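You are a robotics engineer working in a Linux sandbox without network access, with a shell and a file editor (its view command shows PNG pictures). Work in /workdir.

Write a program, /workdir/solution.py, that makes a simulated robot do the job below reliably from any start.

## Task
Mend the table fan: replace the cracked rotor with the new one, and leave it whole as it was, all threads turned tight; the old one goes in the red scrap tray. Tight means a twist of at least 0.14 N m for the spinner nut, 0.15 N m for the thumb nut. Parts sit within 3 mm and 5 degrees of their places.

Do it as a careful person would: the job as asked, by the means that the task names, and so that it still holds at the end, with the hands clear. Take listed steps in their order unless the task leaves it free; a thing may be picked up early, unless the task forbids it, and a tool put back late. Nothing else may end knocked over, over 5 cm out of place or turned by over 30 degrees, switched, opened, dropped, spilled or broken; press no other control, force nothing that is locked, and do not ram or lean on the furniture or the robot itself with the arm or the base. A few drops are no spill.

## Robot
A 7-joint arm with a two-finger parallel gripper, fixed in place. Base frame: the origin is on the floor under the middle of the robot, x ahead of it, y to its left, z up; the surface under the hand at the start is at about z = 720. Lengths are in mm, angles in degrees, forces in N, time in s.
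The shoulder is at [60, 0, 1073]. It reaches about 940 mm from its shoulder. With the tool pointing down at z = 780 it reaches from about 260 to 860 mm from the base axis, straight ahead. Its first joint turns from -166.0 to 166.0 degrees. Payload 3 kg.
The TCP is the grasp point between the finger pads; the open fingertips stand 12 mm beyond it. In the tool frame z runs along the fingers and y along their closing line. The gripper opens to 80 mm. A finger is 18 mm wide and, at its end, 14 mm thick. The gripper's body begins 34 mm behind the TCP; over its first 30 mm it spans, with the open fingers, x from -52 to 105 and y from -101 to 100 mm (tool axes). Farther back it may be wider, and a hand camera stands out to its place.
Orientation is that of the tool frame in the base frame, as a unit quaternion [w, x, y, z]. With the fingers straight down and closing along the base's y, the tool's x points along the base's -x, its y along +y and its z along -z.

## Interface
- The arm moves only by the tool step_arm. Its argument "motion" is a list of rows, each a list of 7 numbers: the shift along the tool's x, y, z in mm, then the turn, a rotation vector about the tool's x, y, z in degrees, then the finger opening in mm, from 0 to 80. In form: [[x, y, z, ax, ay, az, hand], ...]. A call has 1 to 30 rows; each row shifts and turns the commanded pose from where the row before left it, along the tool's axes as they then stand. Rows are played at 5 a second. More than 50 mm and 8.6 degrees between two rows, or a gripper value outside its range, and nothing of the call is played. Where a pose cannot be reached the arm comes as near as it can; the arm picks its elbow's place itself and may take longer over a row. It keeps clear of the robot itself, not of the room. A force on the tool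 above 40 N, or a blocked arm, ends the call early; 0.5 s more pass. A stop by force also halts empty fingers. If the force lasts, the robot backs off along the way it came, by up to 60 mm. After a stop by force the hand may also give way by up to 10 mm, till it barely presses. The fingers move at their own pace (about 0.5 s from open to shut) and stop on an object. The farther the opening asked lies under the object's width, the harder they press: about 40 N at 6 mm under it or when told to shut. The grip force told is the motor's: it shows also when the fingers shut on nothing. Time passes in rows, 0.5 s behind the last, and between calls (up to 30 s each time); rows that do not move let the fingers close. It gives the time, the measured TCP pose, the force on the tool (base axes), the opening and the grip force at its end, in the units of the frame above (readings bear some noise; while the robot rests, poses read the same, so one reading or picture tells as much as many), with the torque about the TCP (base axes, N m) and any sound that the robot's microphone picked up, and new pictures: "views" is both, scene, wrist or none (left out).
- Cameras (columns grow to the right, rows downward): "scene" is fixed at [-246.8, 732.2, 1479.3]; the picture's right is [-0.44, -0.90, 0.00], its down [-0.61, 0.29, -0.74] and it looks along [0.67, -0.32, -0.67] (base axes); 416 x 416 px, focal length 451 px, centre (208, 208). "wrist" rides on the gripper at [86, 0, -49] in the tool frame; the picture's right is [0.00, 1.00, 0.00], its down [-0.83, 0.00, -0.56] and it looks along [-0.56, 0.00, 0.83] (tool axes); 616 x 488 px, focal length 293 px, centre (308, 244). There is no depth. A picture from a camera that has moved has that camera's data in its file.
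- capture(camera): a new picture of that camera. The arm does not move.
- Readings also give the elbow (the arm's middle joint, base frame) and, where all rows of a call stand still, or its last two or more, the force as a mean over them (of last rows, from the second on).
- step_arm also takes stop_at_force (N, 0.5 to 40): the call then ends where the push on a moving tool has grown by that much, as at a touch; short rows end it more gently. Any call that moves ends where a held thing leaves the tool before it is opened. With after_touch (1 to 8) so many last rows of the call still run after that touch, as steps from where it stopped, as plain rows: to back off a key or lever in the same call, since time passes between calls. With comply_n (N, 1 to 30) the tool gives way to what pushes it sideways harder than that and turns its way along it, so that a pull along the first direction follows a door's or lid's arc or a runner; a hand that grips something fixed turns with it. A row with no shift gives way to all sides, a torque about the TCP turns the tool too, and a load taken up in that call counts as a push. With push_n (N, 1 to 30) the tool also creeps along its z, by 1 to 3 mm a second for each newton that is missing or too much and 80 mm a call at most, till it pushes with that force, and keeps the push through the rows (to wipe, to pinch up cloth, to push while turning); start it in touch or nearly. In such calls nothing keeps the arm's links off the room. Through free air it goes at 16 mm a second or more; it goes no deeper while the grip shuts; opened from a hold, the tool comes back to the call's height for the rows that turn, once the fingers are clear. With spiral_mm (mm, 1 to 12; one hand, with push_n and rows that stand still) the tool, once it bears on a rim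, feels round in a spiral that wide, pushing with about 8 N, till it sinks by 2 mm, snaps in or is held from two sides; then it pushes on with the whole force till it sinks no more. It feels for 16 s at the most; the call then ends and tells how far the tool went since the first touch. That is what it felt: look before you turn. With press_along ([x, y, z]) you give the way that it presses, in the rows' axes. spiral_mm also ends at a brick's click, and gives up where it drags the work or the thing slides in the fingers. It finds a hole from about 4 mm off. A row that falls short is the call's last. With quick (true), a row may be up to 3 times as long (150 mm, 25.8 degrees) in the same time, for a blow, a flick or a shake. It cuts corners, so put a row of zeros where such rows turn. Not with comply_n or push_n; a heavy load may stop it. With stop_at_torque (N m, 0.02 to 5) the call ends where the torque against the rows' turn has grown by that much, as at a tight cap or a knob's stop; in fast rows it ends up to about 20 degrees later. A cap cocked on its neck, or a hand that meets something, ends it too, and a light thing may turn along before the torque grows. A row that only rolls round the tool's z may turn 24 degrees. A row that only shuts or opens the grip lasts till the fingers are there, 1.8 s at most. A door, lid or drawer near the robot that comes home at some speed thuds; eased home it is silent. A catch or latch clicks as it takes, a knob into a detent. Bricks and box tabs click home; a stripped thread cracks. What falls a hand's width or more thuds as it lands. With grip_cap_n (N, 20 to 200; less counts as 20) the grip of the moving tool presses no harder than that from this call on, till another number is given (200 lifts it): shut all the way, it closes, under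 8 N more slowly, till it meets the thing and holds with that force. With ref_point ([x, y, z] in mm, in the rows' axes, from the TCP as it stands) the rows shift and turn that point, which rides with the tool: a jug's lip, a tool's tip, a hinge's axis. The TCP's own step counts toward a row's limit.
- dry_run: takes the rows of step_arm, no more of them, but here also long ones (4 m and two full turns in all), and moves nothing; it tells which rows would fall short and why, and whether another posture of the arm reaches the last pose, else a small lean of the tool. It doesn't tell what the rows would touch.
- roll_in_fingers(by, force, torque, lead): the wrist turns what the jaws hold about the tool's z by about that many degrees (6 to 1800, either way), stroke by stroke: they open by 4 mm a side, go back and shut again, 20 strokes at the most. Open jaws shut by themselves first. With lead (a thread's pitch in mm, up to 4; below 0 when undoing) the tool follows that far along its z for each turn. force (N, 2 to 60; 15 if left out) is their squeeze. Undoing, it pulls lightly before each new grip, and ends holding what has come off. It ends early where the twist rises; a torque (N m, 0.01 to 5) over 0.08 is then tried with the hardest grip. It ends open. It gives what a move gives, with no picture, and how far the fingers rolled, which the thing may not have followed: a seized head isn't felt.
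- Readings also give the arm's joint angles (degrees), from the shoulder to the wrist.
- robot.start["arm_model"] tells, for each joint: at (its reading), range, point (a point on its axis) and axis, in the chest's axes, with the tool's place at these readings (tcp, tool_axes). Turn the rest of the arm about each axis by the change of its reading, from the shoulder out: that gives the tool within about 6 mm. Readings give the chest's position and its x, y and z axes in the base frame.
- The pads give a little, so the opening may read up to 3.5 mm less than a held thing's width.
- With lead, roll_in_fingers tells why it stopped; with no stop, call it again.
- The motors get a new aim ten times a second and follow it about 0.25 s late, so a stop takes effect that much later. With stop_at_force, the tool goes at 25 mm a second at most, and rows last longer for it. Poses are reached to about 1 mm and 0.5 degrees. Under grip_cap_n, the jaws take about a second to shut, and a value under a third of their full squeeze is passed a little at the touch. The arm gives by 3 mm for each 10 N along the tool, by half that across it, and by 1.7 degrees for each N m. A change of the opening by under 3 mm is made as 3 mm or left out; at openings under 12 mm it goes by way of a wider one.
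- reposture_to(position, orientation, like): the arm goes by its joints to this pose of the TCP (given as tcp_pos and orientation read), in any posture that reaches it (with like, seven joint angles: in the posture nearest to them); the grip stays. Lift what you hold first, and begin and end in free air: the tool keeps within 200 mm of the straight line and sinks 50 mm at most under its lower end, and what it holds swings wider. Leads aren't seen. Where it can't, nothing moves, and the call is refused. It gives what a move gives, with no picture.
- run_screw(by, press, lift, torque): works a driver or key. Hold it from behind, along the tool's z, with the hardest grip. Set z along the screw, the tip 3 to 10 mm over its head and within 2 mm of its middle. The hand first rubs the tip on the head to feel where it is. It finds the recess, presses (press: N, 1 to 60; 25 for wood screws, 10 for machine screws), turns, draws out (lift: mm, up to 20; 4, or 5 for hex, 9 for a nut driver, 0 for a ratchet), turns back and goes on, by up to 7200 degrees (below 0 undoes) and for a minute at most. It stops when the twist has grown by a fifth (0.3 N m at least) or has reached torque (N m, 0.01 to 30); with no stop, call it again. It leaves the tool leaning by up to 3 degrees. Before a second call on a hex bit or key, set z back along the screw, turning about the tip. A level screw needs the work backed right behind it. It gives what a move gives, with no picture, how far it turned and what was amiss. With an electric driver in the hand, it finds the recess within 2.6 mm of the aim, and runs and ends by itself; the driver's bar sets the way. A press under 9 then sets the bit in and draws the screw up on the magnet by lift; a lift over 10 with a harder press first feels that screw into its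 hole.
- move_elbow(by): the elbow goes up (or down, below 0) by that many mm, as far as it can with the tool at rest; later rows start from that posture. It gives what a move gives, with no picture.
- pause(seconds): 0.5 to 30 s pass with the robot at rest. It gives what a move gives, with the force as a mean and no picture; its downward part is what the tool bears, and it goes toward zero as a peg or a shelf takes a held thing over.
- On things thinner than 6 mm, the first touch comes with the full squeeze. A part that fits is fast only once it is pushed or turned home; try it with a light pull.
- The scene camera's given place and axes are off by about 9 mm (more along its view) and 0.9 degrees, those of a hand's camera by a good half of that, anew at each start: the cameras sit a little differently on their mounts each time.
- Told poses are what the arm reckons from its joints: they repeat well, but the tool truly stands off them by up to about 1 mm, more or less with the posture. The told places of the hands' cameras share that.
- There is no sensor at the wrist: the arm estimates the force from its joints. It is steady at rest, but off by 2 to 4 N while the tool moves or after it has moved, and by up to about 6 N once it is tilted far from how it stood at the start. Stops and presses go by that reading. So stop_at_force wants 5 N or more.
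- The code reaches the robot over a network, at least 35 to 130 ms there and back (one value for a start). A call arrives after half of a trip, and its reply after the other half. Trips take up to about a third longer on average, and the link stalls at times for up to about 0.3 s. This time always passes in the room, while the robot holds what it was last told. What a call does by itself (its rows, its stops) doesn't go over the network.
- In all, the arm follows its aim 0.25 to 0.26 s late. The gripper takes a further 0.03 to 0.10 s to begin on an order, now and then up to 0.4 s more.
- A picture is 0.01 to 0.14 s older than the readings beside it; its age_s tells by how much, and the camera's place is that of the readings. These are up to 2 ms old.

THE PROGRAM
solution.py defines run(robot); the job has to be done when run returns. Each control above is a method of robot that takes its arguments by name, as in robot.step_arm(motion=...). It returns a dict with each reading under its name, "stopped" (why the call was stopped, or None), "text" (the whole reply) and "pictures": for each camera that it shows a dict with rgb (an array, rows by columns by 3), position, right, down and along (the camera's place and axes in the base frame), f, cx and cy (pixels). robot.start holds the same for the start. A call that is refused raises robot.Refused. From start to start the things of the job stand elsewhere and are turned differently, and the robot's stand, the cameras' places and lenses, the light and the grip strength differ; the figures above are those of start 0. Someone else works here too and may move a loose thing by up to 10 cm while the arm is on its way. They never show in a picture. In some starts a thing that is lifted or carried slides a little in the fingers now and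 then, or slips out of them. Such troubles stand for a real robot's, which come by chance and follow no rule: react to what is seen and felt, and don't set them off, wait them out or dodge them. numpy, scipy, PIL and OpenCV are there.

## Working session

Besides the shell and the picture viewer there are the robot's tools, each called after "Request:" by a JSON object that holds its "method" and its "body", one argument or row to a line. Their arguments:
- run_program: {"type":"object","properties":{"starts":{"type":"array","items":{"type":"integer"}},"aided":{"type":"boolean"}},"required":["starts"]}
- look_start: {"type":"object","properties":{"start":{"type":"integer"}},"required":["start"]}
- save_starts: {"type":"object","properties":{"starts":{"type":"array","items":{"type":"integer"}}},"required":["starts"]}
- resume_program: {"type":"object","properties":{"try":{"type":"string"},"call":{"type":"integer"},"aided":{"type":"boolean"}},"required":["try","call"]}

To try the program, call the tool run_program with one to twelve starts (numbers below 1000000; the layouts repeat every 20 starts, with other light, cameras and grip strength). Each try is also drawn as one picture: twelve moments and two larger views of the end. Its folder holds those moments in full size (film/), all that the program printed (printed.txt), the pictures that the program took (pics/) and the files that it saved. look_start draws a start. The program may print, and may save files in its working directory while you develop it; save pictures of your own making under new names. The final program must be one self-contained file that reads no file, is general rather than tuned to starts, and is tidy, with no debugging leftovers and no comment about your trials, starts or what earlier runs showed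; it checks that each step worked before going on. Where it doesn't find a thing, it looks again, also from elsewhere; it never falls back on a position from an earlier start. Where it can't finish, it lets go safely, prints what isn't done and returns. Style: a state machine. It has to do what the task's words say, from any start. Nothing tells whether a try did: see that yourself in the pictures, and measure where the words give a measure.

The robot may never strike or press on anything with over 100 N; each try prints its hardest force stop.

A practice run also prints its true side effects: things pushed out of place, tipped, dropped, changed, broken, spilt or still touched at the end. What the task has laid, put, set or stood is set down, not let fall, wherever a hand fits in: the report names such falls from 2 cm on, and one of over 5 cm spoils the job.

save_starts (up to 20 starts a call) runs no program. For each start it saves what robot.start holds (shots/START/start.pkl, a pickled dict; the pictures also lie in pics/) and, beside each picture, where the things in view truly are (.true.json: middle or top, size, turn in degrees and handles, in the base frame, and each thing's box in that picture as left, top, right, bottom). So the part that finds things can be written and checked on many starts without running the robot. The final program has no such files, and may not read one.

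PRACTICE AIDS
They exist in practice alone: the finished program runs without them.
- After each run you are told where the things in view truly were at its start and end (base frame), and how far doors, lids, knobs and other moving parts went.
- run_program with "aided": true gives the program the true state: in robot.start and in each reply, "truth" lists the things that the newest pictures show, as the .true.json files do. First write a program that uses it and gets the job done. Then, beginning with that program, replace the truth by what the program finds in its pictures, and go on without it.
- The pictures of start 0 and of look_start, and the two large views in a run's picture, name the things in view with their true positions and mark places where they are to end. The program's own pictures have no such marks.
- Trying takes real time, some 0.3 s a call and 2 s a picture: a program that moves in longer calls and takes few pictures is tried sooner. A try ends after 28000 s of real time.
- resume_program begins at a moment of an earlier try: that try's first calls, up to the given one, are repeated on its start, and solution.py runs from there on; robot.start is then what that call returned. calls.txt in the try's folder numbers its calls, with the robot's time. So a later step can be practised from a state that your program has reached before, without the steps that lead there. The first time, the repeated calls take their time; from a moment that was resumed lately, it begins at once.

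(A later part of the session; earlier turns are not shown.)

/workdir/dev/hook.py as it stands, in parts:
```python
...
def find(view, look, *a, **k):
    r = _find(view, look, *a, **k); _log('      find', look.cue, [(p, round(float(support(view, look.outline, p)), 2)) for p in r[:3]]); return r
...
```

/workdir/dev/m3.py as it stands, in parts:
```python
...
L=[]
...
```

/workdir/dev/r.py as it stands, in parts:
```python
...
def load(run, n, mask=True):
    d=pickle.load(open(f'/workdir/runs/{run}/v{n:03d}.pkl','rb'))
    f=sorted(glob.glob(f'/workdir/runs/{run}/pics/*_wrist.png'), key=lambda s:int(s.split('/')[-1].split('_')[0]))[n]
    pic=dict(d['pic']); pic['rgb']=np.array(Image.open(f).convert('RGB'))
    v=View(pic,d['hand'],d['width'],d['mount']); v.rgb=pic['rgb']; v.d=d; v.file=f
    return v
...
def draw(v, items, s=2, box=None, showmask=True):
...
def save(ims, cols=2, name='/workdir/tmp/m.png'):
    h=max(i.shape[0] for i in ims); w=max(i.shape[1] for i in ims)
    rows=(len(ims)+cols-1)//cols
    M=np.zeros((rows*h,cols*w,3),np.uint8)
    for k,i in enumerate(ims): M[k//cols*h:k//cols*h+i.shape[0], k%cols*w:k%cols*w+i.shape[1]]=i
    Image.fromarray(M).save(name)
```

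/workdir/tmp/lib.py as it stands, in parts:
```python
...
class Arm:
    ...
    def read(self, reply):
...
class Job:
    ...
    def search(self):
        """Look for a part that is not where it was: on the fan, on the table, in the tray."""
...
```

Request:
{"method": "run_program", "body": {
  "starts": [0,3,4,5,6,8,10,11,15,16,18,19],
  "aided": true
}}

```text
start 0: the program ran to its end; ended at 1228 s after 568 calls; force stops 0; side effects: none; picture: runs/010_start0/film.png
truly, at the start (base frame, mm): new rotor middle [298.0, 677.0, 739.0], turned -166.0 degrees; front grille middle [493.0, 450.0, 875.0], turned -45.0 degrees; spinner nut middle [484.0, 442.0, 856.0], turned -45.0 degrees; thumb nut middle [565.0, 523.0, 867.0], turned -45.0 degrees; thumb nut middle [374.0, 471.0, 867.0], turned -45.0 degrees; thumb nut middle [514.0, 332.0, 867.0], turned -45.0 degrees; cracked rotor middle [489.0, 443.0, 827.0], turned -45.0 degrees; fan scrap top [699.0, 227.0, 724.0], turned -81.0 degrees; teal table fan middle [493.0, 450.0, 794.0], turned -45.0 degrees
truly, at the end (base frame, mm): new rotor middle [487.0, 441.0, 827.0], turned -122.0 degrees; front grille middle [493.0, 452.0, 875.0], turned -46.0 degrees; spinner nut middle [484.0, 445.0, 856.0], turned -79.0 degrees; thumb nut middle [566.0, 524.0, 867.0], turned 19.0 degrees; thumb nut middle [375.0, 477.0, 867.0], turned -92.0 degrees; thumb nut middle [511.0, 334.0, 867.0], turned -89.0 degrees; cracked rotor middle [701.0, 223.0, 743.0], turned -119.0 degrees; fan scrap top [699.0, 227.0, 724.0], turned -81.0 degrees; teal table fan middle [493.0, 453.0, 794.0], turned -46.0 degrees; leaflet middle [774.0, 590.0, 853.0], turned -46.0 degrees; red scrap tray middle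 [699.0, 227.0, 737.0], turned -81.0 degrees
The fan has its new rotor and is closed tight; the cracked rotor lies in the tray.

start 3: the program ran to its end; ended at 1213 s after 559 calls; force stops 0; side effects: none; picture: runs/010_start3/film.png
truly, at the start (base frame, mm): new rotor middle [328.0, 637.0, 739.0], turned 143.0 degrees; front grille middle [493.0, 450.0, 875.0], turned -45.0 degrees; spinner nut middle [484.0, 442.0, 856.0], turned -45.0 degrees; thumb nut middle [565.0, 523.0, 867.0], turned -45.0 degrees; thumb nut middle [374.0, 471.0, 867.0], turned -45.0 degrees; thumb nut middle [514.0, 332.0, 867.0], turned -45.0 degrees; cracked rotor middle [489.0, 443.0, 827.0], turned -45.0 degrees; fan scrap top [696.0, 252.0, 724.0], turned -16.0 degrees
truly, at the end (base frame, mm): new rotor middle [486.0, 436.0, 827.0], turned -172.0 degrees; front grille middle [495.0, 448.0, 875.0], turned -43.0 degrees; spinner nut middle [487.0, 441.0, 856.0], turned -89.0 degrees; thumb nut middle [566.0, 524.0, 867.0], turned -90.0 degrees; thumb nut middle [376.0, 467.0, 867.0], turned -75.0 degrees; thumb nut middle [520.0, 332.0, 867.0], turned -120.0 degrees; cracked rotor middle [698.0, 248.0, 743.0], turned -112.0 degrees; fan scrap top [696.0, 252.0, 724.0], turned -16.0 degrees; teal table fan middle [496.0, 449.0, 794.0], turned -43.0 degrees; red scrap tray middle [696.0, 252.0, 737.0], turned -16.0 degrees; leaflet middle [632.0, 763.0, 853.0], turned -38.0 degrees
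The fan has its new rotor and is closed tight; the cracked rotor lies in the tray.

start 4: the program ran to its end; ended at 1325 s after 668 calls; force stops 0; side effects: none; picture: runs/010_start4/film.png
truly, at the start (base frame, mm): new rotor middle [268.0, 703.0, 739.0], turned -10.0 degrees; front grille middle [457.0, 485.0, 875.0], turned -45.0 degrees; spinner nut middle [449.0, 477.0, 856.0], turned -45.0 degrees; thumb nut middle [530.0, 558.0, 867.0], turned -45.0 degrees; thumb nut middle [339.0, 507.0, 867.0], turned -45.0 degrees; thumb nut middle [479.0, 367.0, 867.0], turned -45.0 degrees; cracked rotor middle [453.0, 479.0, 827.0], turned -45.0 degrees; fan scrap top [714.0, 284.0, 724.0], turned -31.0 degrees; teal table fan middle [458.0, 486.0, 794.0], turned -45.0 degrees
truly, at the end (base frame, mm): new rotor middle [445.0, 480.0, 827.0], turned 37.0 degrees; front grille middle [454.0, 484.0, 875.0], turned -49.0 degrees; spinner nut middle [445.0, 476.0, 856.0], turned -72.0 degrees; thumb nut middle [531.0, 551.0, 867.0], turned -84.0 degrees; thumb nut middle [337.0, 512.0, 867.0], turned -70.0 degrees; thumb nut middle [468.0, 364.0, 867.0], turned -172.0 degrees; cracked rotor middle [720.0, 279.0, 743.0], turned -117.0 degrees; fan scrap top [714.0, 284.0, 724.0], turned -31.0 degrees; teal table fan middle [454.0, 483.0, 794.0], turned -49.0 degrees; leaflet middle [600.0, 753.0, 853.0], turned -39.0 degrees; red scrap tray middle [714.0, 284.0, 737.0], turned -31.0 degrees
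#215 unscrew: the spinner nut is not seen on its thread
#227 unscrew: the spinner nut is not seen on its thread
The fan has its new rotor and is closed tight; the cracked rotor lies in the tray.

start 5: the program ran to its end; ended at 1298 s after 603 calls; force stops 0; side effects: none; picture: runs/010_start5/film.png
truly, at the start (base frame, mm): new rotor middle [227.0, 594.0, 739.0], turned 32.0 degrees; front grille middle [422.0, 450.0, 875.0], turned -45.0 degrees; spinner nut middle [414.0, 442.0, 856.0], turned -45.0 degrees; thumb nut middle [494.0, 523.0, 867.0], turned -45.0 degrees; thumb nut middle [304.0, 471.0, 867.0], turned -45.0 degrees; thumb nut middle [443.0, 332.0, 867.0], turned -45.0 degrees; cracked rotor middle [418.0, 443.0, 827.0], turned -45.0 degrees; fan scrap top [705.0, 272.0, 724.0], turned -22.0 degrees
truly, at the end (base frame, mm): new rotor middle [405.0, 438.0, 827.0], turned 129.0 degrees; front grille middle [417.0, 448.0, 875.0], turned -44.0 degrees; spinner nut middle [409.0, 439.0, 856.0], turned -83.0 degrees; thumb nut middle [488.0, 521.0, 867.0], turned -75.0 degrees; thumb nut middle [298.0, 466.0, 867.0], turned -67.0 degrees; thumb nut middle [440.0, 329.0, 867.0], turned -165.0 degrees; cracked rotor middle [708.0, 269.0, 743.0], turned -121.0 degrees; fan scrap top [705.0, 272.0, 724.0], turned -22.0 degrees; teal table fan middle [417.0, 448.0, 794.0], turned -44.0 degrees; leaflet middle [588.0, 698.0, 853.0], turned -41.0 degrees
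#353 pick_up: the grille is not seen where it was
The fan has its new rotor and is closed tight; the cracked rotor lies in the tray.

start 6: the program ran to its end; ended at 1280 s after 619 calls; force stops 1, the hardest at 40 N; side effects: none; picture: runs/010_start6/film.png
truly, at the start (base frame, mm): new rotor middle [377.0, 619.0, 739.0], turned 19.0 degrees; front grille middle [493.0, 379.0, 875.0], turned -45.0 degrees; spinner nut middle [484.0, 371.0, 856.0], turned -45.0 degrees; thumb nut middle [565.0, 452.0, 867.0], turned -45.0 degrees; thumb nut middle [374.0, 401.0, 867.0], turned -45.0 degrees; thumb nut middle [514.0, 261.0, 867.0], turned -45.0 degrees; cracked rotor middle [489.0, 373.0, 827.0], turned -45.0 degrees; fan scrap top [727.0, 155.0, 724.0], turned -75.0 degrees; teal table fan middle [493.0, 380.0, 794.0], turned -45.0 degrees
truly, at the end (base frame, mm): new rotor middle [480.0, 375.0, 827.0], turned 62.0 degrees; front grille middle [491.0, 380.0, 875.0], turned -47.0 degrees; spinner nut middle [483.0, 371.0, 856.0], turned -52.0 degrees; thumb nut middle [566.0, 449.0, 867.0], turned -134.0 degrees; thumb nut middle [374.0, 405.0, 867.0], turned -124.0 degrees; thumb nut middle [508.0, 260.0, 867.0], turned -148.0 degrees; cracked rotor middle [730.0, 150.0, 743.0], turned -118.0 degrees; fan scrap top [727.0, 155.0, 724.0], turned -75.0 degrees; teal table fan middle [491.0, 379.0, 794.0], turned -47.0 degrees; leaflet middle [709.0, 621.0, 853.0], turned -46.0 degrees; red scrap tray middle [727.0, 155.0, 737.0], turned -75.0 degrees
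The fan has its new rotor and is closed tight; the cracked rotor lies in the tray.

start 8: the program ran to its end; ended at 941 s after 472 calls; force stops 1, the hardest at 40 N; side effects: none; picture: runs/010_start8/film.png
truly, at the start (base frame, mm): new rotor middle [245.0, 678.0, 739.0], turned -51.0 degrees; front grille middle [457.0, 485.0, 875.0], turned -45.0 degrees; spinner nut middle [449.0, 477.0, 856.0], turned -45.0 degrees; thumb nut middle [530.0, 558.0, 867.0], turned -45.0 degrees; thumb nut middle [339.0, 507.0, 867.0], turned -45.0 degrees; thumb nut middle [479.0, 367.0, 867.0], turned -45.0 degrees; cracked rotor middle [453.0, 479.0, 827.0], turned -45.0 degrees; fan scrap top [621.0, 274.0, 724.0], turned -52.0 degrees; red scrap tray middle [621.0, 274.0, 737.0], turned -52.0 degrees
truly, at the end (base frame, mm): new rotor middle [441.0, 478.0, 827.0], turned -7.0 degrees; front grille middle [457.0, 475.0, 875.0], turned -61.0 degrees; spinner nut middle [438.0, 474.0, 856.0], turned -58.0 degrees; thumb nut middle [154.0, 566.0, 728.0], turned -99.0 degrees; thumb nut middle [345.0, 512.0, 865.0], turned 118.0 degrees; thumb nut middle [85.0, 660.0, 728.0], turned -115.0 degrees; cracked rotor middle [623.0, 270.0, 743.0], turned -114.0 degrees; fan scrap top [621.0, 274.0, 724.0], turned -52.0 degrees; leaflet middle [635.0, 669.0, 853.0], turned -46.0 degrees; teal table fan middle [447.0, 482.0, 794.0], turned -51.0 degrees; red scrap tray middle [621.0, 274.0, 737.0], turned -52.0 degrees
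#382 put_on: the grille does not go down
#431 screw_on: the fan is not seen where it was
#440 screw_on: the fingers met something beside the thumb nut
#448 screw_on: the thumb nut is not seen on its thread
#470 pick_up: the thumb nut is not seen where it was
Stopped, because the thumb nut is not seen where it was. Not done:
- the thumb nut is still to go to the fan
- the thumb nut is still to go to the fan
- the thumb nut is still to go to the fan

start 10: the program ran to its end; ended at 1076 s after 531 calls; force stops 1, the hardest at 40 N; side effects: none; picture: runs/010_start10/film.png
truly, at the start (base frame, mm): new rotor middle [142.0, 575.0, 739.0], turned 137.0 degrees; front grille middle [386.0, 415.0, 875.0], turned -45.0 degrees; spinner nut middle [378.0, 407.0, 856.0], turned -45.0 degrees; thumb nut middle [459.0, 487.0, 867.0], turned -45.0 degrees; thumb nut middle [268.0, 436.0, 867.0], turned -45.0 degrees; thumb nut middle [408.0, 296.0, 867.0], turned -45.0 degrees; cracked rotor middle [383.0, 408.0, 827.0], turned -45.0 degrees; fan scrap top [658.0, 204.0, 724.0], turned -47.0 degrees; teal table fan middle [387.0, 415.0, 794.0], turned -45.0 degrees
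truly, at the end (base frame, mm): new rotor middle [375.0, 399.0, 827.0], turned -167.0 degrees; front grille middle [384.0, 412.0, 875.0], turned -46.0 degrees; spinner nut middle [376.0, 404.0, 856.0], turned -72.0 degrees; thumb nut middle [301.0, 640.0, 728.0], turned -163.0 degrees; thumb nut middle [266.0, 434.0, 867.0], turned -60.0 degrees; thumb nut middle [404.0, 294.0, 872.0], turned 59.0 degrees; cracked rotor middle [661.0, 201.0, 743.0], turned -124.0 degrees; fan scrap top [658.0, 204.0, 724.0], turned -47.0 degrees; leaflet middle [591.0, 740.0, 853.0], turned -39.0 degrees; teal table fan middle [384.0, 412.0, 794.0], turned -45.0 degrees; red scrap tray middle [658.0, 204.0, 737.0], turned -47.0 degrees
#489 screw_on: the thumb nut is not seen on its thread
#509 pick_up: the thumb nut is not seen where it was
#524 pick_up: the arm did not get there (None)
#529 pick_up: the thumb nut is not seen where it was
Stopped, because the thumb nut is not seen where it was. Not done:
- the thumb nut is still to go to the fan
- the thumb nut is still to go to the fan

start 11: the program ran to its end; ended at 848 s after 425 calls; force stops 0; side effects: none; picture: runs/010_start11/film.png
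truly, at the start (base frame, mm): new rotor middle [121.0, 519.0, 739.0], turned 172.0 degrees; front grille middle [351.0, 379.0, 875.0], turned -45.0 degrees; spinner nut middle [343.0, 371.0, 856.0], turned -45.0 degrees; thumb nut middle [424.0, 452.0, 867.0], turned -45.0 degrees; thumb nut middle [233.0, 401.0, 867.0], turned -45.0 degrees; thumb nut middle [372.0, 261.0, 867.0], turned -45.0 degrees; cracked rotor middle [347.0, 373.0, 827.0], turned -45.0 degrees; fan scrap top [620.0, 232.0, 724.0], turned -53.0 degrees; teal table fan middle [351.0, 380.0, 794.0], turned -45.0 degrees
truly, at the end (base frame, mm): new rotor middle [347.0, 370.0, 827.0], turned -88.0 degrees; front grille middle [346.0, 378.0, 875.0], turned -51.0 degrees; spinner nut middle [343.0, 372.0, 856.0], turned -86.0 degrees; thumb nut middle [511.0, 24.0, 728.0], turned -111.0 degrees; thumb nut middle [406.0, 135.0, 728.0], turned -126.0 degrees; thumb nut middle [481.0, 100.0, 728.0], turned -165.0 degrees; cracked rotor middle [623.0, 227.0, 743.0], turned -120.0 degrees; fan scrap top [620.0, 232.0, 724.0], turned -53.0 degrees; teal table fan middle [351.0, 380.0, 794.0], turned -43.0 degrees; leaflet middle [494.0, 636.0, 853.0], turned -38.0 degrees; red scrap tray middle [620.0, 232.0, 737.0], turned -53.0 degrees
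#267 pick_up: the new rotor is not seen where it was
#408 put_on: the grille is not in its seat
#413 pick_up: the fan is not seen where it was
#419 find_fan: a thing is not seen anywhere near its place
#424 find_fan: a thing is not seen anywhere near its place
Stopped, because a thing is not seen anywhere near its place. Not done:
- the grille is still to go to the fan
- the thumb nut is still to go to the fan
- the thumb nut is still to go to the fan
- the thumb nut is still to go to the fan

start 15: the program ran to its end; ended at 1265 s after 612 calls; force stops 0; side effects: none; picture: runs/010_start15/film.png
truly, at the start (base frame, mm): new rotor middle [266.0, 572.0, 739.0], turned -134.0 degrees; front grille middle [422.0, 379.0, 875.0], turned -45.0 degrees; spinner nut middle [414.0, 371.0, 856.0], turned -45.0 degrees; thumb nut middle [494.0, 452.0, 867.0], turned -45.0 degrees; thumb nut middle [304.0, 401.0, 867.0], turned -45.0 degrees; thumb nut middle [443.0, 261.0, 867.0], turned -45.0 degrees; cracked rotor middle [418.0, 373.0, 827.0], turned -45.0 degrees; fan scrap top [621.0, 142.0, 724.0], turned -15.0 degrees; teal table fan middle [422.0, 380.0, 794.0], turned -45.0 degrees
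truly, at the end (base frame, mm): new rotor middle [415.0, 368.0, 827.0], turned -78.0 degrees; front grille middle [418.0, 378.0, 875.0], turned -45.0 degrees; spinner nut middle [411.0, 369.0, 856.0], turned -60.0 degrees; thumb nut middle [490.0, 451.0, 867.0], turned -57.0 degrees; thumb nut middle [300.0, 398.0, 867.0], turned -71.0 degrees; thumb nut middle [441.0, 260.0, 867.0], turned -14.0 degrees; cracked rotor middle [623.0, 138.0, 743.0], turned -123.0 degrees; fan scrap top [621.0, 142.0, 724.0], turned -15.0 degrees; teal table fan middle [419.0, 378.0, 794.0], turned -45.0 degrees; leaflet middle [619.0, 599.0, 853.0], turned -56.0 degrees; red scrap tray middle [621.0, 142.0, 737.0], turned -15.0 degrees
The fan has its new rotor and is closed tight; the cracked rotor lies in the tray.

start 16: the program ran to its end; ended at 1227 s after 584 calls; force stops 0; side effects: none; picture: runs/010_start16/film.png
truly, at the start (base frame, mm): new rotor middle [338.0, 604.0, 739.0], turned 31.0 degrees; front grille middle [563.0, 450.0, 875.0], turned -45.0 degrees; spinner nut middle [555.0, 442.0, 856.0], turned -45.0 degrees; thumb nut middle [636.0, 523.0, 867.0], turned -45.0 degrees; thumb nut middle [445.0, 471.0, 867.0], turned -45.0 degrees; thumb nut middle [585.0, 332.0, 867.0], turned -45.0 degrees; cracked rotor middle [559.0, 443.0, 827.0], turned -45.0 degrees; fan scrap top [828.0, 319.0, 724.0], turned -38.0 degrees; teal table fan middle [564.0, 450.0, 794.0], turned -45.0 degrees
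truly, at the end (base frame, mm): new rotor middle [551.0, 444.0, 827.0], turned 72.0 degrees; front grille middle [563.0, 449.0, 875.0], turned -45.0 degrees; spinner nut middle [554.0, 441.0, 856.0], turned -67.0 degrees; thumb nut middle [634.0, 523.0, 867.0], turned 40.0 degrees; thumb nut middle [444.0, 470.0, 867.0], turned -151.0 degrees; thumb nut middle [584.0, 332.0, 867.0], turned -75.0 degrees; cracked rotor middle [819.0, 310.0, 743.0], turned -111.0 degrees; fan scrap top [828.0, 319.0, 724.0], turned -38.0 degrees; teal table fan middle [563.0, 450.0, 794.0], turned -45.0 degrees; leaflet middle [694.0, 717.0, 853.0], turned -47.0 degrees; red scrap tray middle [828.0, 319.0, 737.0], turned -38.0 degrees
The fan has its new rotor and is closed tight; the cracked rotor lies in the tray.

start 18: the program ran to its end; ended at 241 s after 121 calls; force stops 0; side effects: none; picture: runs/010_start18/film.png
truly, at the start (base frame, mm): new rotor middle [196.0, 574.0, 739.0], turned -158.0 degrees; front grille middle [386.0, 415.0, 875.0], turned -45.0 degrees; spinner nut middle [378.0, 407.0, 856.0], turned -45.0 degrees; thumb nut middle [459.0, 487.0, 867.0], turned -45.0 degrees; thumb nut middle [268.0, 436.0, 867.0], turned -45.0 degrees; thumb nut middle [408.0, 296.0, 867.0], turned -45.0 degrees; cracked rotor middle [383.0, 408.0, 827.0], turned -45.0 degrees; fan scrap top [611.0, 146.0, 724.0], turned -23.0 degrees; red scrap tray middle [611.0, 146.0, 737.0], turned -23.0 degrees
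truly, at the end (base frame, mm): new rotor middle [196.0, 574.0, 739.0], turned -158.0 degrees; front grille middle [386.0, 415.0, 875.0], turned -45.0 degrees; spinner nut middle [378.0, 407.0, 856.0], turned -45.0 degrees; thumb nut middle [457.0, 488.0, 867.0], turned -44.0 degrees; thumb nut middle [430.0, 169.0, 728.0], turned -125.0 degrees; thumb nut middle [408.0, 297.0, 867.0], turned -1.0 degrees; cracked rotor middle [382.0, 408.0, 827.0], turned -45.0 degrees; fan scrap top [611.0, 146.0, 724.0], turned -23.0 degrees; teal table fan middle [386.0, 415.0, 794.0], turned -45.0 degrees; red scrap tray middle [611.0, 146.0, 737.0], turned -23.0 degrees; leaflet middle [560.0, 624.0, 853.0], turned -34.0 degrees
#81 unscrew: the fan is not seen where it was
#93 unscrew: the fan is not seen where it was
#105 unscrew: the fan is not seen where it was
#117 unscrew: the fan is not seen where it was
Stopped, because the fan is not seen where it was. Not done:
- the thumb nut is still to go to the table
- the thumb nut is still to go to the table
- the grille is still to go to the table
- the spinner nut is still to go to the table
- the cracked rotor is still to go to the tray
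- the new rotor is still to go to the fan
- the spinner nut is still to go to the fan
- the grille is still to go to the fan
- the thumb nut is still to go to the fan
- the thumb nut is still to go to the fan
- the thumb nut is still to go to the fan

start 19: the program ran to its end; ended at 1366 s after 659 calls; force stops 0; side effects: none; picture: runs/010_start19/film.png
truly, at the start (base frame, mm): new rotor middle [235.0, 671.0, 739.0], turned 120.0 degrees; front grille middle [351.0, 450.0, 875.0], turned -45.0 degrees; spinner nut middle [343.0, 442.0, 856.0], turned -45.0 degrees; thumb nut middle [424.0, 523.0, 867.0], turned -45.0 degrees; thumb nut middle [233.0, 471.0, 867.0], turned -45.0 degrees; thumb nut middle [372.0, 332.0, 867.0], turned -45.0 degrees; cracked rotor middle [347.0, 443.0, 827.0], turned -45.0 degrees; fan scrap top [602.0, 253.0, 724.0], turned -53.0 degrees; teal table fan middle [351.0, 450.0, 794.0], turned -45.0 degrees
truly, at the end (base frame, mm): new rotor middle [345.0, 436.0, 827.0], turned -165.0 degrees; front grille middle [353.0, 449.0, 875.0], turned -41.0 degrees; spinner nut middle [345.0, 441.0, 856.0], turned -171.0 degrees; thumb nut middle [420.0, 526.0, 867.0], turned -107.0 degrees; thumb nut middle [233.0, 463.0, 867.0], turned -81.0 degrees; thumb nut middle [381.0, 333.0, 867.0], turned -120.0 degrees; cracked rotor middle [605.0, 252.0, 743.0], turned -121.0 degrees; fan scrap top [602.0, 253.0, 724.0], turned -53.0 degrees; teal table fan middle [353.0, 450.0, 794.0], turned -41.0 degrees; leaflet middle [674.0, 598.0, 853.0], turned -55.0 degrees; red scrap tray middle [602.0, 253.0, 737.0], turned -53.0 degrees
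#229 pick_up: the spinner nut does not come off
The fan has its new rotor and is closed tight; the cracked rotor lies in the tray.
```

```bash
cd /workdir; for s in 8 11; do echo "== $s"; awk '/^PUT_ON.*grille/{c++} c==1' runs/010_start$s/log.txt | awk '/^BACK_OFF|^PICK_UP/{exit} {print}' | awk '!(/fit look/ && $0==p){print} {p=$0}' | cut -c1-150 | sed 's/      fit //' | awk '/^look/{if(++k%2==0)next} {print}'; done
```

```text
== 8
PUT_ON #361 rt3412 grille HAND > FAN
  #362 780s 12r [448.3 474.3 952.1  -0.3   0.1 107.0] F [ 0.5 -0.8 -0.9] Tz-0.07 w41.4 ff43.6 T(448 475 b913 y-43 t0) 
  #363 780s LOOK133 [448.6 474.0 952.5  -0.2   0.1 107.0] F [-0.3 -1.0 -0.5] Tz-0.11 w41.4 ff43.8 T(448 474 b913 y-43 t0) 
look grille [ -0.2  -0.1 -38.6  -0.3  -0.0 -59.9] 0.77
follow_fan housing [448.5 474.2 855.5   0.0  -0.0  47.1] 0.60
  #364 783s 7rf [447.9 474.8 919.2  -0.2   0.1 107.0] F [-0.9  0.6 -0.2] Tz0.1 w41.4 ff43.6 T(447 475 b880 y-43 t0) 
  #365 783s LOOK134 [448.0 474.9 919.2  -0.2   0.1 107.0] F [-1.0  0.7 -0.5] Tz0.11 w41.4 ff43.9 T(447 475 b880 y-43 t0) 
follow_fan housing [448.4 474.3 855.2  -0.0   0.0  45.9] 0.43
  #366 784s 1rf [448.9 474.8 918.8  -0.2   0.1 106.0] F [-2.5 -0.5 -0.8] Tz0.13 w41.4 ff44.3 T(448 475 b880 y-44 t0) 
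  #367 785s LOOK135 [448.9 474.8 918.9  -0.2   0.1 106.0] F [-2.4 -0.4 -0.6] Tz0.13 w41.4 ff44.2 T(448 475 b880 y-44 t0) 
look grille [ -0.3  -0.1 -38.6  -0.2  -0.1 -59.9] 0.79
follow_fan housing [448.3 474.3 855.1   0.0  -0.0  45.1] 0.47
  #368 786s 1rf [448.3 475.0 918.6  -0.2   0.6 105.0] F [-1.1 -0.4 -0.6] Tz0.08 w41.4 ff43.9 T(447 475 b879 y-45 t0) 
  #369 787s LOOK136 [448.4 475.0 918.6  -0.2   0.6 105.0] F [-1.2 -0.5 -0.8] Tz0.1 w41.4 ff44.1 T(448 475 b879 y-45 t0) 
look grille [ -0.2  -0.0 -38.4  -0.2  -0.1 -59.9] 0.78
follow_fan housing [448.6 474.4 855.3   0.0  -0.0  44.0] 0.41
  #370 788s 1rf [448.2 474.2 919.3  -0.2   0.1 104.0] F [-1.0  1.3 -0.9] Tz0.03 w41.4 ff44.0 T(448 474 b880 y-46 t0) 
  #371 789s LOOK137 [448.1 474.2 918.9  -0.2   0.1 104.0] F [-0.9  1.1 -0.9] Tz0.03 w41.4 ff43.8 T(448 474 b880 y-46 t0) 
look grille [ -0.4  -0.4 -38.7  -0.2  -0.1 -59.9] 0.79
follow_fan housing [448.6 474.2 855.3   0.0  -0.0  43.4] 0.44
  #372 790s 1rf [448.1 474.3 919.5  -0.0   0.2 103.2] F [-0.8 -0.9 -2.1] Tz0.04 w41.4 ff43.9 T(448 475 b880 y-47 t0) 
  #373 791s LOOK138 [448.3 474.7 919.0  -0.0   0.2 103.2] F [-0.1 -0.1 -1.6] Tz0.08 w41.4 ff44.3 T(448 475 b880 y-47 t0) 
follow_fan housing [448.6 474.4 855.2   0.0   0.0  42.3] 0.46
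  #374 792s 1rf [448.4 474.7 918.7  -0.0   0.2 102.2] F [-0.3 -0.7 -1.2] Tz0.11 w41.4 ff43.7 T(448 475 b879 y-48 t0) 
  #375 794s 14rf [448.9 475.6 906.5  -0.3   0.1 102.3] F [-0.2 -1.2  0.4] Tz0.1 w41.4 ff43.9 T(448 476 b868 y-48 t0) STOP stopped in row 9: the force 
  #376 795s LOOK139 [448.7 474.4 906.7  -0.3   0.1 102.3] F [ 0.3 -0.5 -1.0] Tz0.09 w41.4 ff43.7 T(448 475 b868 y-48 t0) 
look grille [ -0.5   0.0 -38.4  -0.2  -0.3 -60.1] 0.81
  #377 797s 11rf [449.0 474.7 906.7  -0.3   0.1 102.3] F [-0.9  0.9 -0.1] Tz0.09 w41.4 ff43.5 T(448 475 b868 y-48 t0) STOP stopped in row 4: the force
  #378 798s LOOK140 [449.0 474.7 906.7  -0.3   0.1 102.3] F [-1.2  0.8 -0.4] Tz0.12 w41.4 ff44.1 T(448 475 b868 y-48 t0) 
look grille [ -0.4   0.0 -38.5  -0.2  -0.3 -60.1] 0.80
  #379 803s 2rn/m [449.1 472.3 899.5  -0.5   3.5 101.6] F [-0.7 -1.5  1.7] Tz0.13 w41.4 ff44.2 T(448 472 b851 y-49 t4) STOP stopped in row 2: it sank 
  #380 804s LOOK141 [449.3 472.4 899.5  -0.5   3.5 101.6] F [-1.1 -1.3  1.4] Tz0.18 w41.4 ff43.8 T(448 472 b851 y-49 t4) 
  #381 805s 5rf [449.5 472.4 899.5  -0.5   3.5 101.6] F [-2.1 -0.3  0.1] Tz0.19 w41.4 ff44.0 T(449 472 b851 y-49 t4) STOP stopped in row 4: the force 
  #382 806s LOOK142 [449.5 472.5 899.5  -0.5   3.5 101.6] F [-2.0 -0.6 -0.1] Tz0.17 w41.4 ff44.1 T(449 472 b851 y-49 t4) 
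look grille [ -0.3  -0.2 -38.3  -0.1  -0.7 -60.4] 0.81
!! put_on: Trouble the grille does not go down
== 11
PUT_ON #383 rt3275 grille HAND > FAN
  #384 788s 12r [341.5 369.4 952.9  -0.1  -0.1 106.4] F [ 1.9 -0.1 -1.6] Tz0.15 w41.4 ff37.8 T(342 370 b914 y-44 t0) 
  #385 790s 1r [343.2 371.8 953.3  -0.1  -0.1 106.4] F [ 1.7 -0.2 -1.8] Tz0.13 w41.4 ff37.5 T(343 372 b914 y-44 t0) 
  #386 791s LOOK141 [343.1 371.7 954.0  -0.1  -0.1 106.4] F [ 1.8  0.4 -2.0] Tz0.12 w41.4 ff38.3 T(343 372 b915 y-44 t0) 
look grille [  0.4   0.3 -39.1   0.2  -0.0 -60.2] 0.77
follow_fan housing [342.6 371.3 855.4  -0.0  -0.0  46.5] 0.62
  #387 793s 7rf [343.0 370.2 919.1   0.4  -0.3 106.9] F [ 1.1 -1.4 -0.4] Tz0.14 w41.4 ff38.3 T(343 370 b879 y-43 t0) 
  #388 794s LOOK142 [342.9 370.2 919.3   0.4  -0.3 106.9] F [ 1.1 -1.5 -0.7] Tz0.13 w41.4 ff38.1 T(343 370 b879 y-43 t0) 
follow_fan housing [342.8 371.3 855.3  -0.0   0.0  45.2] 0.52
  #389 795s 1rf [343.2 371.2 919.1  -0.2  -0.0 105.3] F [ 2.5 -0.8 -1.6] Tz0.14 w41.4 ff37.5 T(343 371 b880 y-45 t0) 
  #390 796s LOOK143 [343.3 371.2 919.1  -0.2  -0.0 105.4] F [ 2.4 -0.8 -1.7] Tz0.14 w41.4 ff38.3 T(343 371 b880 y-45 t0) 
look grille [  0.3   0.5 -38.9   0.1  -0.0 -60.2] 0.77
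follow_fan housing [342.5 371.2 855.2  -0.0   0.0  44.5] 0.55
  #391 797s 1rf [343.3 371.2 918.8  -0.2  -0.0 105.0] F [ 2.8 -0.5 -2.0] Tz0.12 w41.4 ff38.1 T(343 371 b880 y-45 t0) 
  #392 797s LOOK144 [343.3 371.2 918.8  -0.2  -0.0 105.0] F [ 2.8 -0.4 -1.9] Tz0.13 w41.4 ff37.9 T(343 371 b880 y-45 t0) 
follow_fan housing [342.8 371.3 855.2  -0.0  -0.0  44.2] 0.55
  #393 798s 1rf [342.5 371.4 920.0   0.2  -0.6 104.0] F [ 2.2 -0.2 -0.8] Tz0.06 w41.4 ff38.3 T(343 372 b880 y-46 t1) 
  #394 799s LOOK145 [342.5 371.3 919.8   0.2  -0.5 104.0] F [ 2.1 -0.3 -0.8] Tz0.05 w41.4 ff38.4 T(343 371 b880 y-46 t0) 
look grille [  0.4   0.4 -38.9   0.1  -0.1 -60.2] 0.78
follow_fan housing [342.6 371.3 855.2  -0.0   0.0  43.4] 0.48
  #395 800s 1rf [343.6 371.1 919.3  -0.3  -0.4 103.5] F [ 1.9  0.1 -0.4] Tz0.06 w41.4 ff38.3 T(344 371 b880 y-47 t0) 
  #396 801s LOOK146 [343.5 371.1 919.3  -0.3  -0.4 103.5] F [ 1.8  0.0 -0.3] Tz0.07 w41.4 ff37.8 T(344 371 b880 y-47 t0) 
look grille [  0.5   0.2 -38.7   0.1  -0.1 -60.2] 0.79
follow_fan housing [342.8 371.4 855.3  -0.0  -0.0  42.7] 0.51
  #397 802s 1rf [342.5 371.2 919.1  -0.1   0.1 103.0] F [ 2.1  0.1 -0.4] Tz0.04 w41.4 ff38.2 T(343 371 b879 y-47 t0) 
  #398 804s 14rf [342.8 371.4 907.1   0.3   0.0 102.9] F [0.8 1.5 0.8] Tz0.05 w41.4 ff38.3 T(343 371 b868 y-47 t0) STOP stopped in row 9: the force on
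  #399 805s LOOK147 [342.7 371.4 907.1   0.3   0.0 102.9] F [0.7 1.2 0.9] Tz0.01 w41.4 ff37.8 T(343 371 b868 y-47 t0) 
look grille [  0.0   0.4 -38.9   0.1   0.4 -60.1] 0.77
  #400 807s 10rf [343.0 371.6 907.1   0.3  -0.1 102.9] F [ 0.7  1.0 -0.2] Tz0.03 w41.4 ff37.5 T(343 372 b868 y-47 t0) STOP stopped in row 3: the force
  #401 807s LOOK148 [343.0 371.5 907.1   0.3   0.0 102.9] F [0.9 0.4 0.9] Tz0.04 w41.4 ff38.1 T(343 371 b868 y-47 t0) 
look grille [  0.1   0.5 -39.0   0.1   0.4 -60.2] 0.76
  #402 819s 2rn/m [336.2 370.0 899.2  -0.6  -1.4  99.9] F [ 0.6 -0.4 -2.1] Tz0.03 w41.4 ff38.2 T(337 370 b853 y-51 t3) STOP stopped in row 2: it sank 
  #403 820s LOOK149 [336.4 370.1 899.6  -0.6  -1.4  99.9] F [ 0.6 -0.9 -2.2] Tz-0.01 w41.4 ff38.4 T(337 370 b854 y-51 t3) 
look grille [  1.7   0.0 -38.4  -0.4  -3.2 -61.3] 0.81
  #404 822s 5rf [336.5 370.7 895.3  -0.5  -1.1 100.2] F [ 0.9  0.1 -0.8] Tz-0.02 w41.4 ff37.8 T(337 371 b854 y-51 t1) STOP stopped in row 5: the force
  #405 822s LOOK150 [336.5 370.8 895.0  -0.6  -0.9 100.2] F [ 1.2  0.3 -0.7] Tz-0.01 w41.4 ff37.4 T(337 371 b855 y-51 t1) 
look grille [  0.5   0.4 -38.7  -0.0  -0.8 -61.4] 0.80
  #406 823s 1r [336.4 370.8 894.9  -0.6  -1.4 100.2] F [ 1.7 -0.4 -1.3] Tz-0.01 w58.5 ff0.0 T(337 371 b855 y-51 t0) 
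  #407 824s 1r [336.4 370.4 924.2  -0.6  -1.4 100.2] F [ 0.6  0.1 -1.3] Tz0.0 w58.5 ff0.1 T(337 371 b855 y-51 t0) 
  #408 825s LOOK151 [336.3 370.0 924.1  -0.6  -1.4 100.2] F [ 0.0  0.1 -0.8] Tz0.02 w58.5 ff0.0 T(337 371 b855 y-51 t0) 
locate_on_fan grille [342.0 371.1 855.6   0.4   0.0  38.5] 0.19
!! put_on: Trouble the grille is not in its seat
```

```bash
cd /workdir && for s in 0 3 4 5 6 8 10 11 15 16 19; do python3 - $s <<'EOF'
import sys,re
s=sys.argv[1]; L=open(f'runs/010_start{s}/log.txt').read().split('\n')
i=next(k for k,l in enumerate(L) if re.match(r'PUT_ON.*grille',l))
prev=[l for l in L[:i] if 'follow_fan' in l][-8:]
f=lambda l:(lambda v:f"({v[0]},{v[1]},{v[5]})")(re.search(r'\[(.*?)\]',l)[1].split())
j=next(k for k in range(i+1,len(L)) if re.match(r'[A-Z_]+ #',L[k]))
print(s,'prev',[f(l).split(',')[2][:-1] for l in prev[:-1]],f(prev[-1]),'held',' '.join(f(l) for l in L[i:j] if 'follow_fan' in l))
print('    ',[re.sub(r'\s+',' ',l)[:22]+l[l.find('T('):][:26] for l in L[i:j] if re.search(r'\d+r(f|n)',l) and 'STOP' in l], [f(l) for l in L[i:j] if 'locate' in l], 'after',[f(l) for l in L[j:] if 'follow_fan' in l][:1])
EOF
done
```

```text
0 prev ['46.4', '46.4', '46.4', '46.5', '46.3', '46.2', '46.2'] (485.0,441.7,46.3) held (485.2,441.7,47.0) (485.1,441.4,46.4) (485.2,441.5,46.5) (485.3,441.6,46.5) (485.3,441.5,46.6) (485.2,441.4,46.4)
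     [] ['(485.1,441.4,46.3)'] after ['(484.9,441.5,46.3)']
3 prev ['48.7', '48.7', '48.7', '48.6', '48.7', '48.5', '48.5'] (490.2,442.7,48.5) held (490.1,442.8,48.8) (490.2,443.0,48.8)
     [] ['(490.5,443.3,48.9)'] after ['(490.5,443.3,48.8)']
4 prev ['45.8', '45.8', '45.8', '45.8', '45.9', '45.9', '45.9'] (448.4,477.0,45.9) held (448.5,477.0,45.8) (448.4,477.1,46.0) (448.4,477.1,46.0) (448.4,476.9,46.0) (448.4,477.4,46.0) (448.2,477.0,46.0)
     [' #409 830s 14rf [448.4T(448 477 b855 y-44 t0) ST'] ['(448.6,477.7,45.6)'] after ['(448.5,477.5,45.6)']
5 prev ['47.5', '47.5', '47.6', '47.6', '47.5', '47.1', '47.4'] (411.3,438.1,47.4) held (411.3,438.2,47.7) (411.2,438.3,47.5) (411.3,438.3,47.5) (411.0,438.0,47.3)
     [' #378 821s 14rf [411.3T(411 439 b855 y-43 t0) ST'] ['(411.1,438.7,47.3)'] after ['(410.7,438.7,47.1)']
6 prev ['46.0', '46.2', '46.0', '45.9', '46.2', '45.9', '45.9'] (484.4,370.5,45.8) held (484.4,370.5,46.0) (484.3,370.6,45.9) (484.4,370.6,46.0) (484.4,370.6,46.0) (484.3,370.7,46.0) (484.4,370.6,45.9)
     [] ['(484.0,371.3,46.0)'] after ['(483.7,371.2,45.9)']
8 prev ['47.2', '47.2', '47.2', '47.2', '47.2', '47.1', '47.1'] (448.6,474.1,47.1) held (448.5,474.2,47.1) (448.4,474.3,45.9) (448.3,474.3,45.1) (448.6,474.4,44.0) (448.6,474.2,43.4) (448.6,474.4,42.3)
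     [' #375 794s 14rf [448.9T(448 476 b868 y-48 t0) ST', ' #377 797s 11rf [449.0T(448 475 b868 y-48 t0) ST', ' #379 803s 2rn/m [449.T(448 472 b851 y-49 t4) ST', ' #381 805s 5rf [449.5 T(449 472 b851 y-49 t4) ST'] [] after ['(448.1,474.2,41.5)']
10 prev ['45.9', '45.9', '45.9', '45.9', '45.8', '45.8', '45.9'] (376.6,406.5,45.8) held (376.5,406.4,45.9) (376.4,406.7,45.8) (376.5,406.6,45.8) (376.5,406.5,45.9) (376.6,406.6,45.9) (376.6,406.6,45.9)
     [] ['(376.8,407.1,45.9)'] after ['(376.6,406.9,45.9)']
11 prev ['46.4', '46.4', '46.4', '46.4', '46.3', '46.4', '46.4'] (342.5,371.6,46.4) held (342.6,371.3,46.5) (342.8,371.3,45.2) (342.5,371.2,44.5) (342.8,371.3,44.2) (342.6,371.3,43.4) (342.8,371.4,42.7)
     [' #398 804s 14rf [342.8T(343 371 b868 y-47 t0) ST', ' #400 807s 10rf [343.0T(343 372 b868 y-47 t0) ST', ' #402 819s 2rn/m [336.T(337 370 b853 y-51 t3) ST', ' #404 822s 5rf [336.5 T(337 371 b854 y-51 t1) ST'] ['(342.0,371.1,38.5)'] after ['(342.5,371.3,42.7)']
15 prev ['46.2', '46.2', '46.2', '46.1', '46.2', '46.2', '46.2'] (412.4,370.7,46.2) held (412.3,370.4,46.3) (412.3,370.5,46.3)
     [] ['(412.3,370.4,46.2)'] after ['(412.4,371.1,46.6)']
16 prev ['45.6', '45.6', '45.6', '45.6', '45.6', '45.6', '45.7'] (554.9,442.3,45.6) held (555.3,441.9,45.7) (555.1,442.0,45.7) (555.2,442.2,45.7)
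     [] ['(555.5,441.8,45.8)'] after ['(554.8,441.6,45.8)']
19 prev ['45.9', '45.8', '45.9', '45.3', '45.3', '46.2', '47.5'] (343.9,440.3,48.2) held (343.9,440.3,46.2) (343.6,440.1,46.2)
     [] ['(343.7,439.9,46.1)'] after ['(343.5,440.4,46.0)']
```

```bash
cd /workdir && awk '/^UNSCREW #69/,/^BACK_OFF #93/' runs/010_start18/log.txt | head -5; grep -n "UNSCREW\|!!" runs/010_start18/log.txt | head; grep -B16 -m1 '!! unscrew' runs/010_start18/log.txt | cut -c1-150
```

```text
39:UNSCREW #22 rt122 thumb nut FAN > TABLE
153:UNSCREW #70 rt777 thumb nut FAN > TABLE
170:!! unscrew: Trouble the fan is not seen where it was
182:UNSCREW #87 rt862 thumb nut THREAD > TABLE
193:!! unscrew: Trouble the fan is not seen where it was
205:UNSCREW #99 rt910 thumb nut THREAD > TABLE
216:!! unscrew: Trouble the fan is not seen where it was
228:UNSCREW #111 rt957 thumb nut THREAD > TABLE
239:!! unscrew: Trouble the fan is not seen where it was
  #71 174s 3r [429.1 169.3 924.6  -0.6  -0.2 129.9] F [-0.3 -2.1 -0.8] Tz0.02 w35.3 ff0.1 T(430 169 b720 y-125 t0) 
  #72 176s 6r [407.5 297.2 924.8   0.1   0.2  83.2] F [ 0.3 -0.8  1.9] Tz0.04 w29.3 ff0.1 T(407 297 b859 y-45 t0) 
  #73 177s LOOK28 [407.7 297.0 924.9   0.3   0.2  83.4] F [ 0.5 -0.3  2.3] Tz0.06 w29.3 ff0.1 T(407 297 b859 y-45 t0) 
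      fit follow_fan grille [377.3 407.0 855.7   0.0  -0.1  45.4] 0.87
  #74 179s 10rf [407.8 297.7 877.7  -0.2  -0.2  83.4] F [0.3 0.0 0.1] Tz0.08 w29.3 ff0.0 T(407 297 b859 y-45 t0) 
  #75 180s 1r [407.8 297.6 877.6  -0.2  -0.2  83.4] F [ 1.2 -0.4 -0.2] Tz0.02 w22.0 ff29.7 T(408 297 b859 y-45 t0) 
  #76 183s 11rt [408.0 297.6 877.7  -0.1  -0.2 127.2] F [-0.1  0.9  1.4] Tz0.08 w22.0 ff29.7 T(408 297 b859 y-1 t0) 
  #77 184s 1r [407.9 297.6 877.7  -0.1  -0.2 127.0] F [-0.3  1.0  1.3] Tz0.06 w29.1 ff0.0 T(408 297 b859 y-1 t0) 
  #78 185s 3rf [408.0 297.8 883.3  -0.0  -0.3 105.4] F [-0.3 -0.3  0.6] Tz-0.27 w29.1 ff0.0 T(408 297 b859 y-1 t0) 
    = wrench 0.02
  #79 186s LOOK29 [408.0 297.7 883.2  -0.0  -0.3 105.6] F [-0.3 -0.2  0.6] Tz-0.27 w29.1 ff0.1 T(408 297 b859 y-1 t0) 
      fit follow_fan grille [377.5 406.5 855.5   0.0  -0.0  45.6] 0.53
  #80 187s LOOK30 [408.0 297.7 883.2  -0.0  -0.3 105.6] F [-0.3 -0.2  0.6] Tz-0.27 w29.1 ff0.1 T(408 297 b859 y-1 t0) 
      fit follow_fan grille [377.5 406.5 855.5   0.0  -0.0  45.6] 0.52
  #81 188s LOOK31 [408.1 297.7 883.2  -0.0  -0.3 105.6] F [-0.2 -0.2  0.6] Tz-0.28 w29.1 ff0.1 T(408 297 b859 y-1 t0) 
      fit follow_fan grille [377.4 406.4 855.5   0.0  -0.0  45.6] 0.53
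!! unscrew: Trouble the fan is not seen where it was
```

```bash
cd /workdir && for s in 0 3 4 5 6 8 10 11 15 16 18 19; do python3 - $s <<'EOF'
import sys,re,numpy as np,collections
s=sys.argv[1]; Q=collections.defaultdict(list); best=None
for l in open(f'runs/010_start{s}/log.txt'):
    m=re.search(r'fit (\w+) (\w*) *\[.*\] (\S+)',l)
    if m and m[1]=='rise_on_thread': best=(m[2],max(float(m[3]),best[1] if best else 0)); continue
    if best: Q['rise '+best[0]].append(best[1]); best=None
    if m and m[1] in('follow_fan','follow','pick_up','lift_off'): Q[m[1]+' '+m[2]].append(float(m[3]))
print(s,' | '.join(f"{k.replace('follow','f')} {min(v):.2f}/{np.median(v):.2f}" for k,v in sorted(Q.items()) if min(v)<.8))
EOF
done; cat > dev/u5.py <<'EOF'
from r import *
ims=[]
for n in (28,29):
    v=load('010_start18',n); ims.append(draw(v,[(grille_outline,np.array([377.5,406.5,855.5,0,0,45.6]))],s=1,showmask=False))
save(ims,2)
EOF
cd dev; python3 u5.py
```

```text
0 f  0.74/0.99 | f grille 0.73/0.96 | f_fan grille 0.65/0.85 | f_fan housing 0.54/0.82 | pick_up  0.76/0.85 | pick_up grille 0.78/0.79 | pick_up spinner 0.77/0.86 | rise nut 0.62/0.94 | rise spinner 0.67/0.82
3 f  0.71/1.00 | f_fan grille 0.68/0.86 | f_fan housing 0.65/0.89 | pick_up  0.67/0.82 | rise nut 0.71/0.96 | rise spinner 0.78/0.85
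4 f  0.75/0.99 | f_fan grille 0.69/0.86 | f_fan housing 0.53/0.90 | pick_up  0.72/0.84 | pick_up nut 0.60/0.82 | rise nut 0.76/0.92 | rise spinner 0.38/0.86
5 f  0.66/0.96 | f grille 0.07/0.88 | f nut 0.79/0.99 | f_fan grille 0.69/0.89 | f_fan housing 0.50/0.90 | pick_up  0.69/0.83 | rise nut 0.67/0.96 | rise spinner 0.76/0.83
6 f  0.73/0.99 | f nut 0.72/0.98 | f_fan grille 0.71/0.89 | f_fan housing 0.50/0.91 | pick_up  0.69/0.83 | pick_up nut 0.76/0.85 | rise nut 0.58/0.96 | rise spinner 0.74/0.85
8 f  0.68/0.99 | f nut 0.43/0.96 | f_fan grille 0.19/0.90 | f_fan housing 0.41/0.91 | pick_up  0.66/0.82 | pick_up nut 0.77/0.84 | pick_up spinner 0.76/0.81 | rise nut 0.22/0.94 | rise spinner 0.72/0.82
10 f  0.74/1.00 | f nut 0.00/0.93 | f_fan grille 0.65/0.89 | f_fan housing 0.59/0.90 | lift_off grille 0.72/0.92 | pick_up  0.77/0.88 | rise nut 0.29/0.96
11 f  0.07/0.95 | f_fan grille 0.72/0.90 | f_fan housing 0.20/0.84 | lift_off grille 0.78/0.90 | pick_up  0.62/0.78 | pick_up spinner 0.72/0.82 | rise spinner 0.78/0.84
15 f  0.77/1.00 | f nut 0.75/0.99 | f_fan grille 0.68/0.89 | f_fan housing 0.62/0.91 | pick_up  0.77/0.88 | rise nut 0.56/0.93 | rise spinner 0.74/0.90
16 f_fan grille 0.69/0.91 | f_fan housing 0.56/0.93 | pick_up  0.78/0.89 | rise nut 0.75/0.94
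18 f_fan grille 0.51/0.78 | pick_up nut 0.78/0.78
19 f  0.66/1.00 | f grille 0.79/0.93 | f nut 0.79/0.96 | f_fan grille 0.63/0.84 | f_fan housing 0.59/0.79 | pick_up  0.65/0.81 | pick_up nut 0.77/0.86 | pick_up spinner 0.69/0.77 | rise nut 0.62/0.94 | rise spinner 0.72/0.86
```

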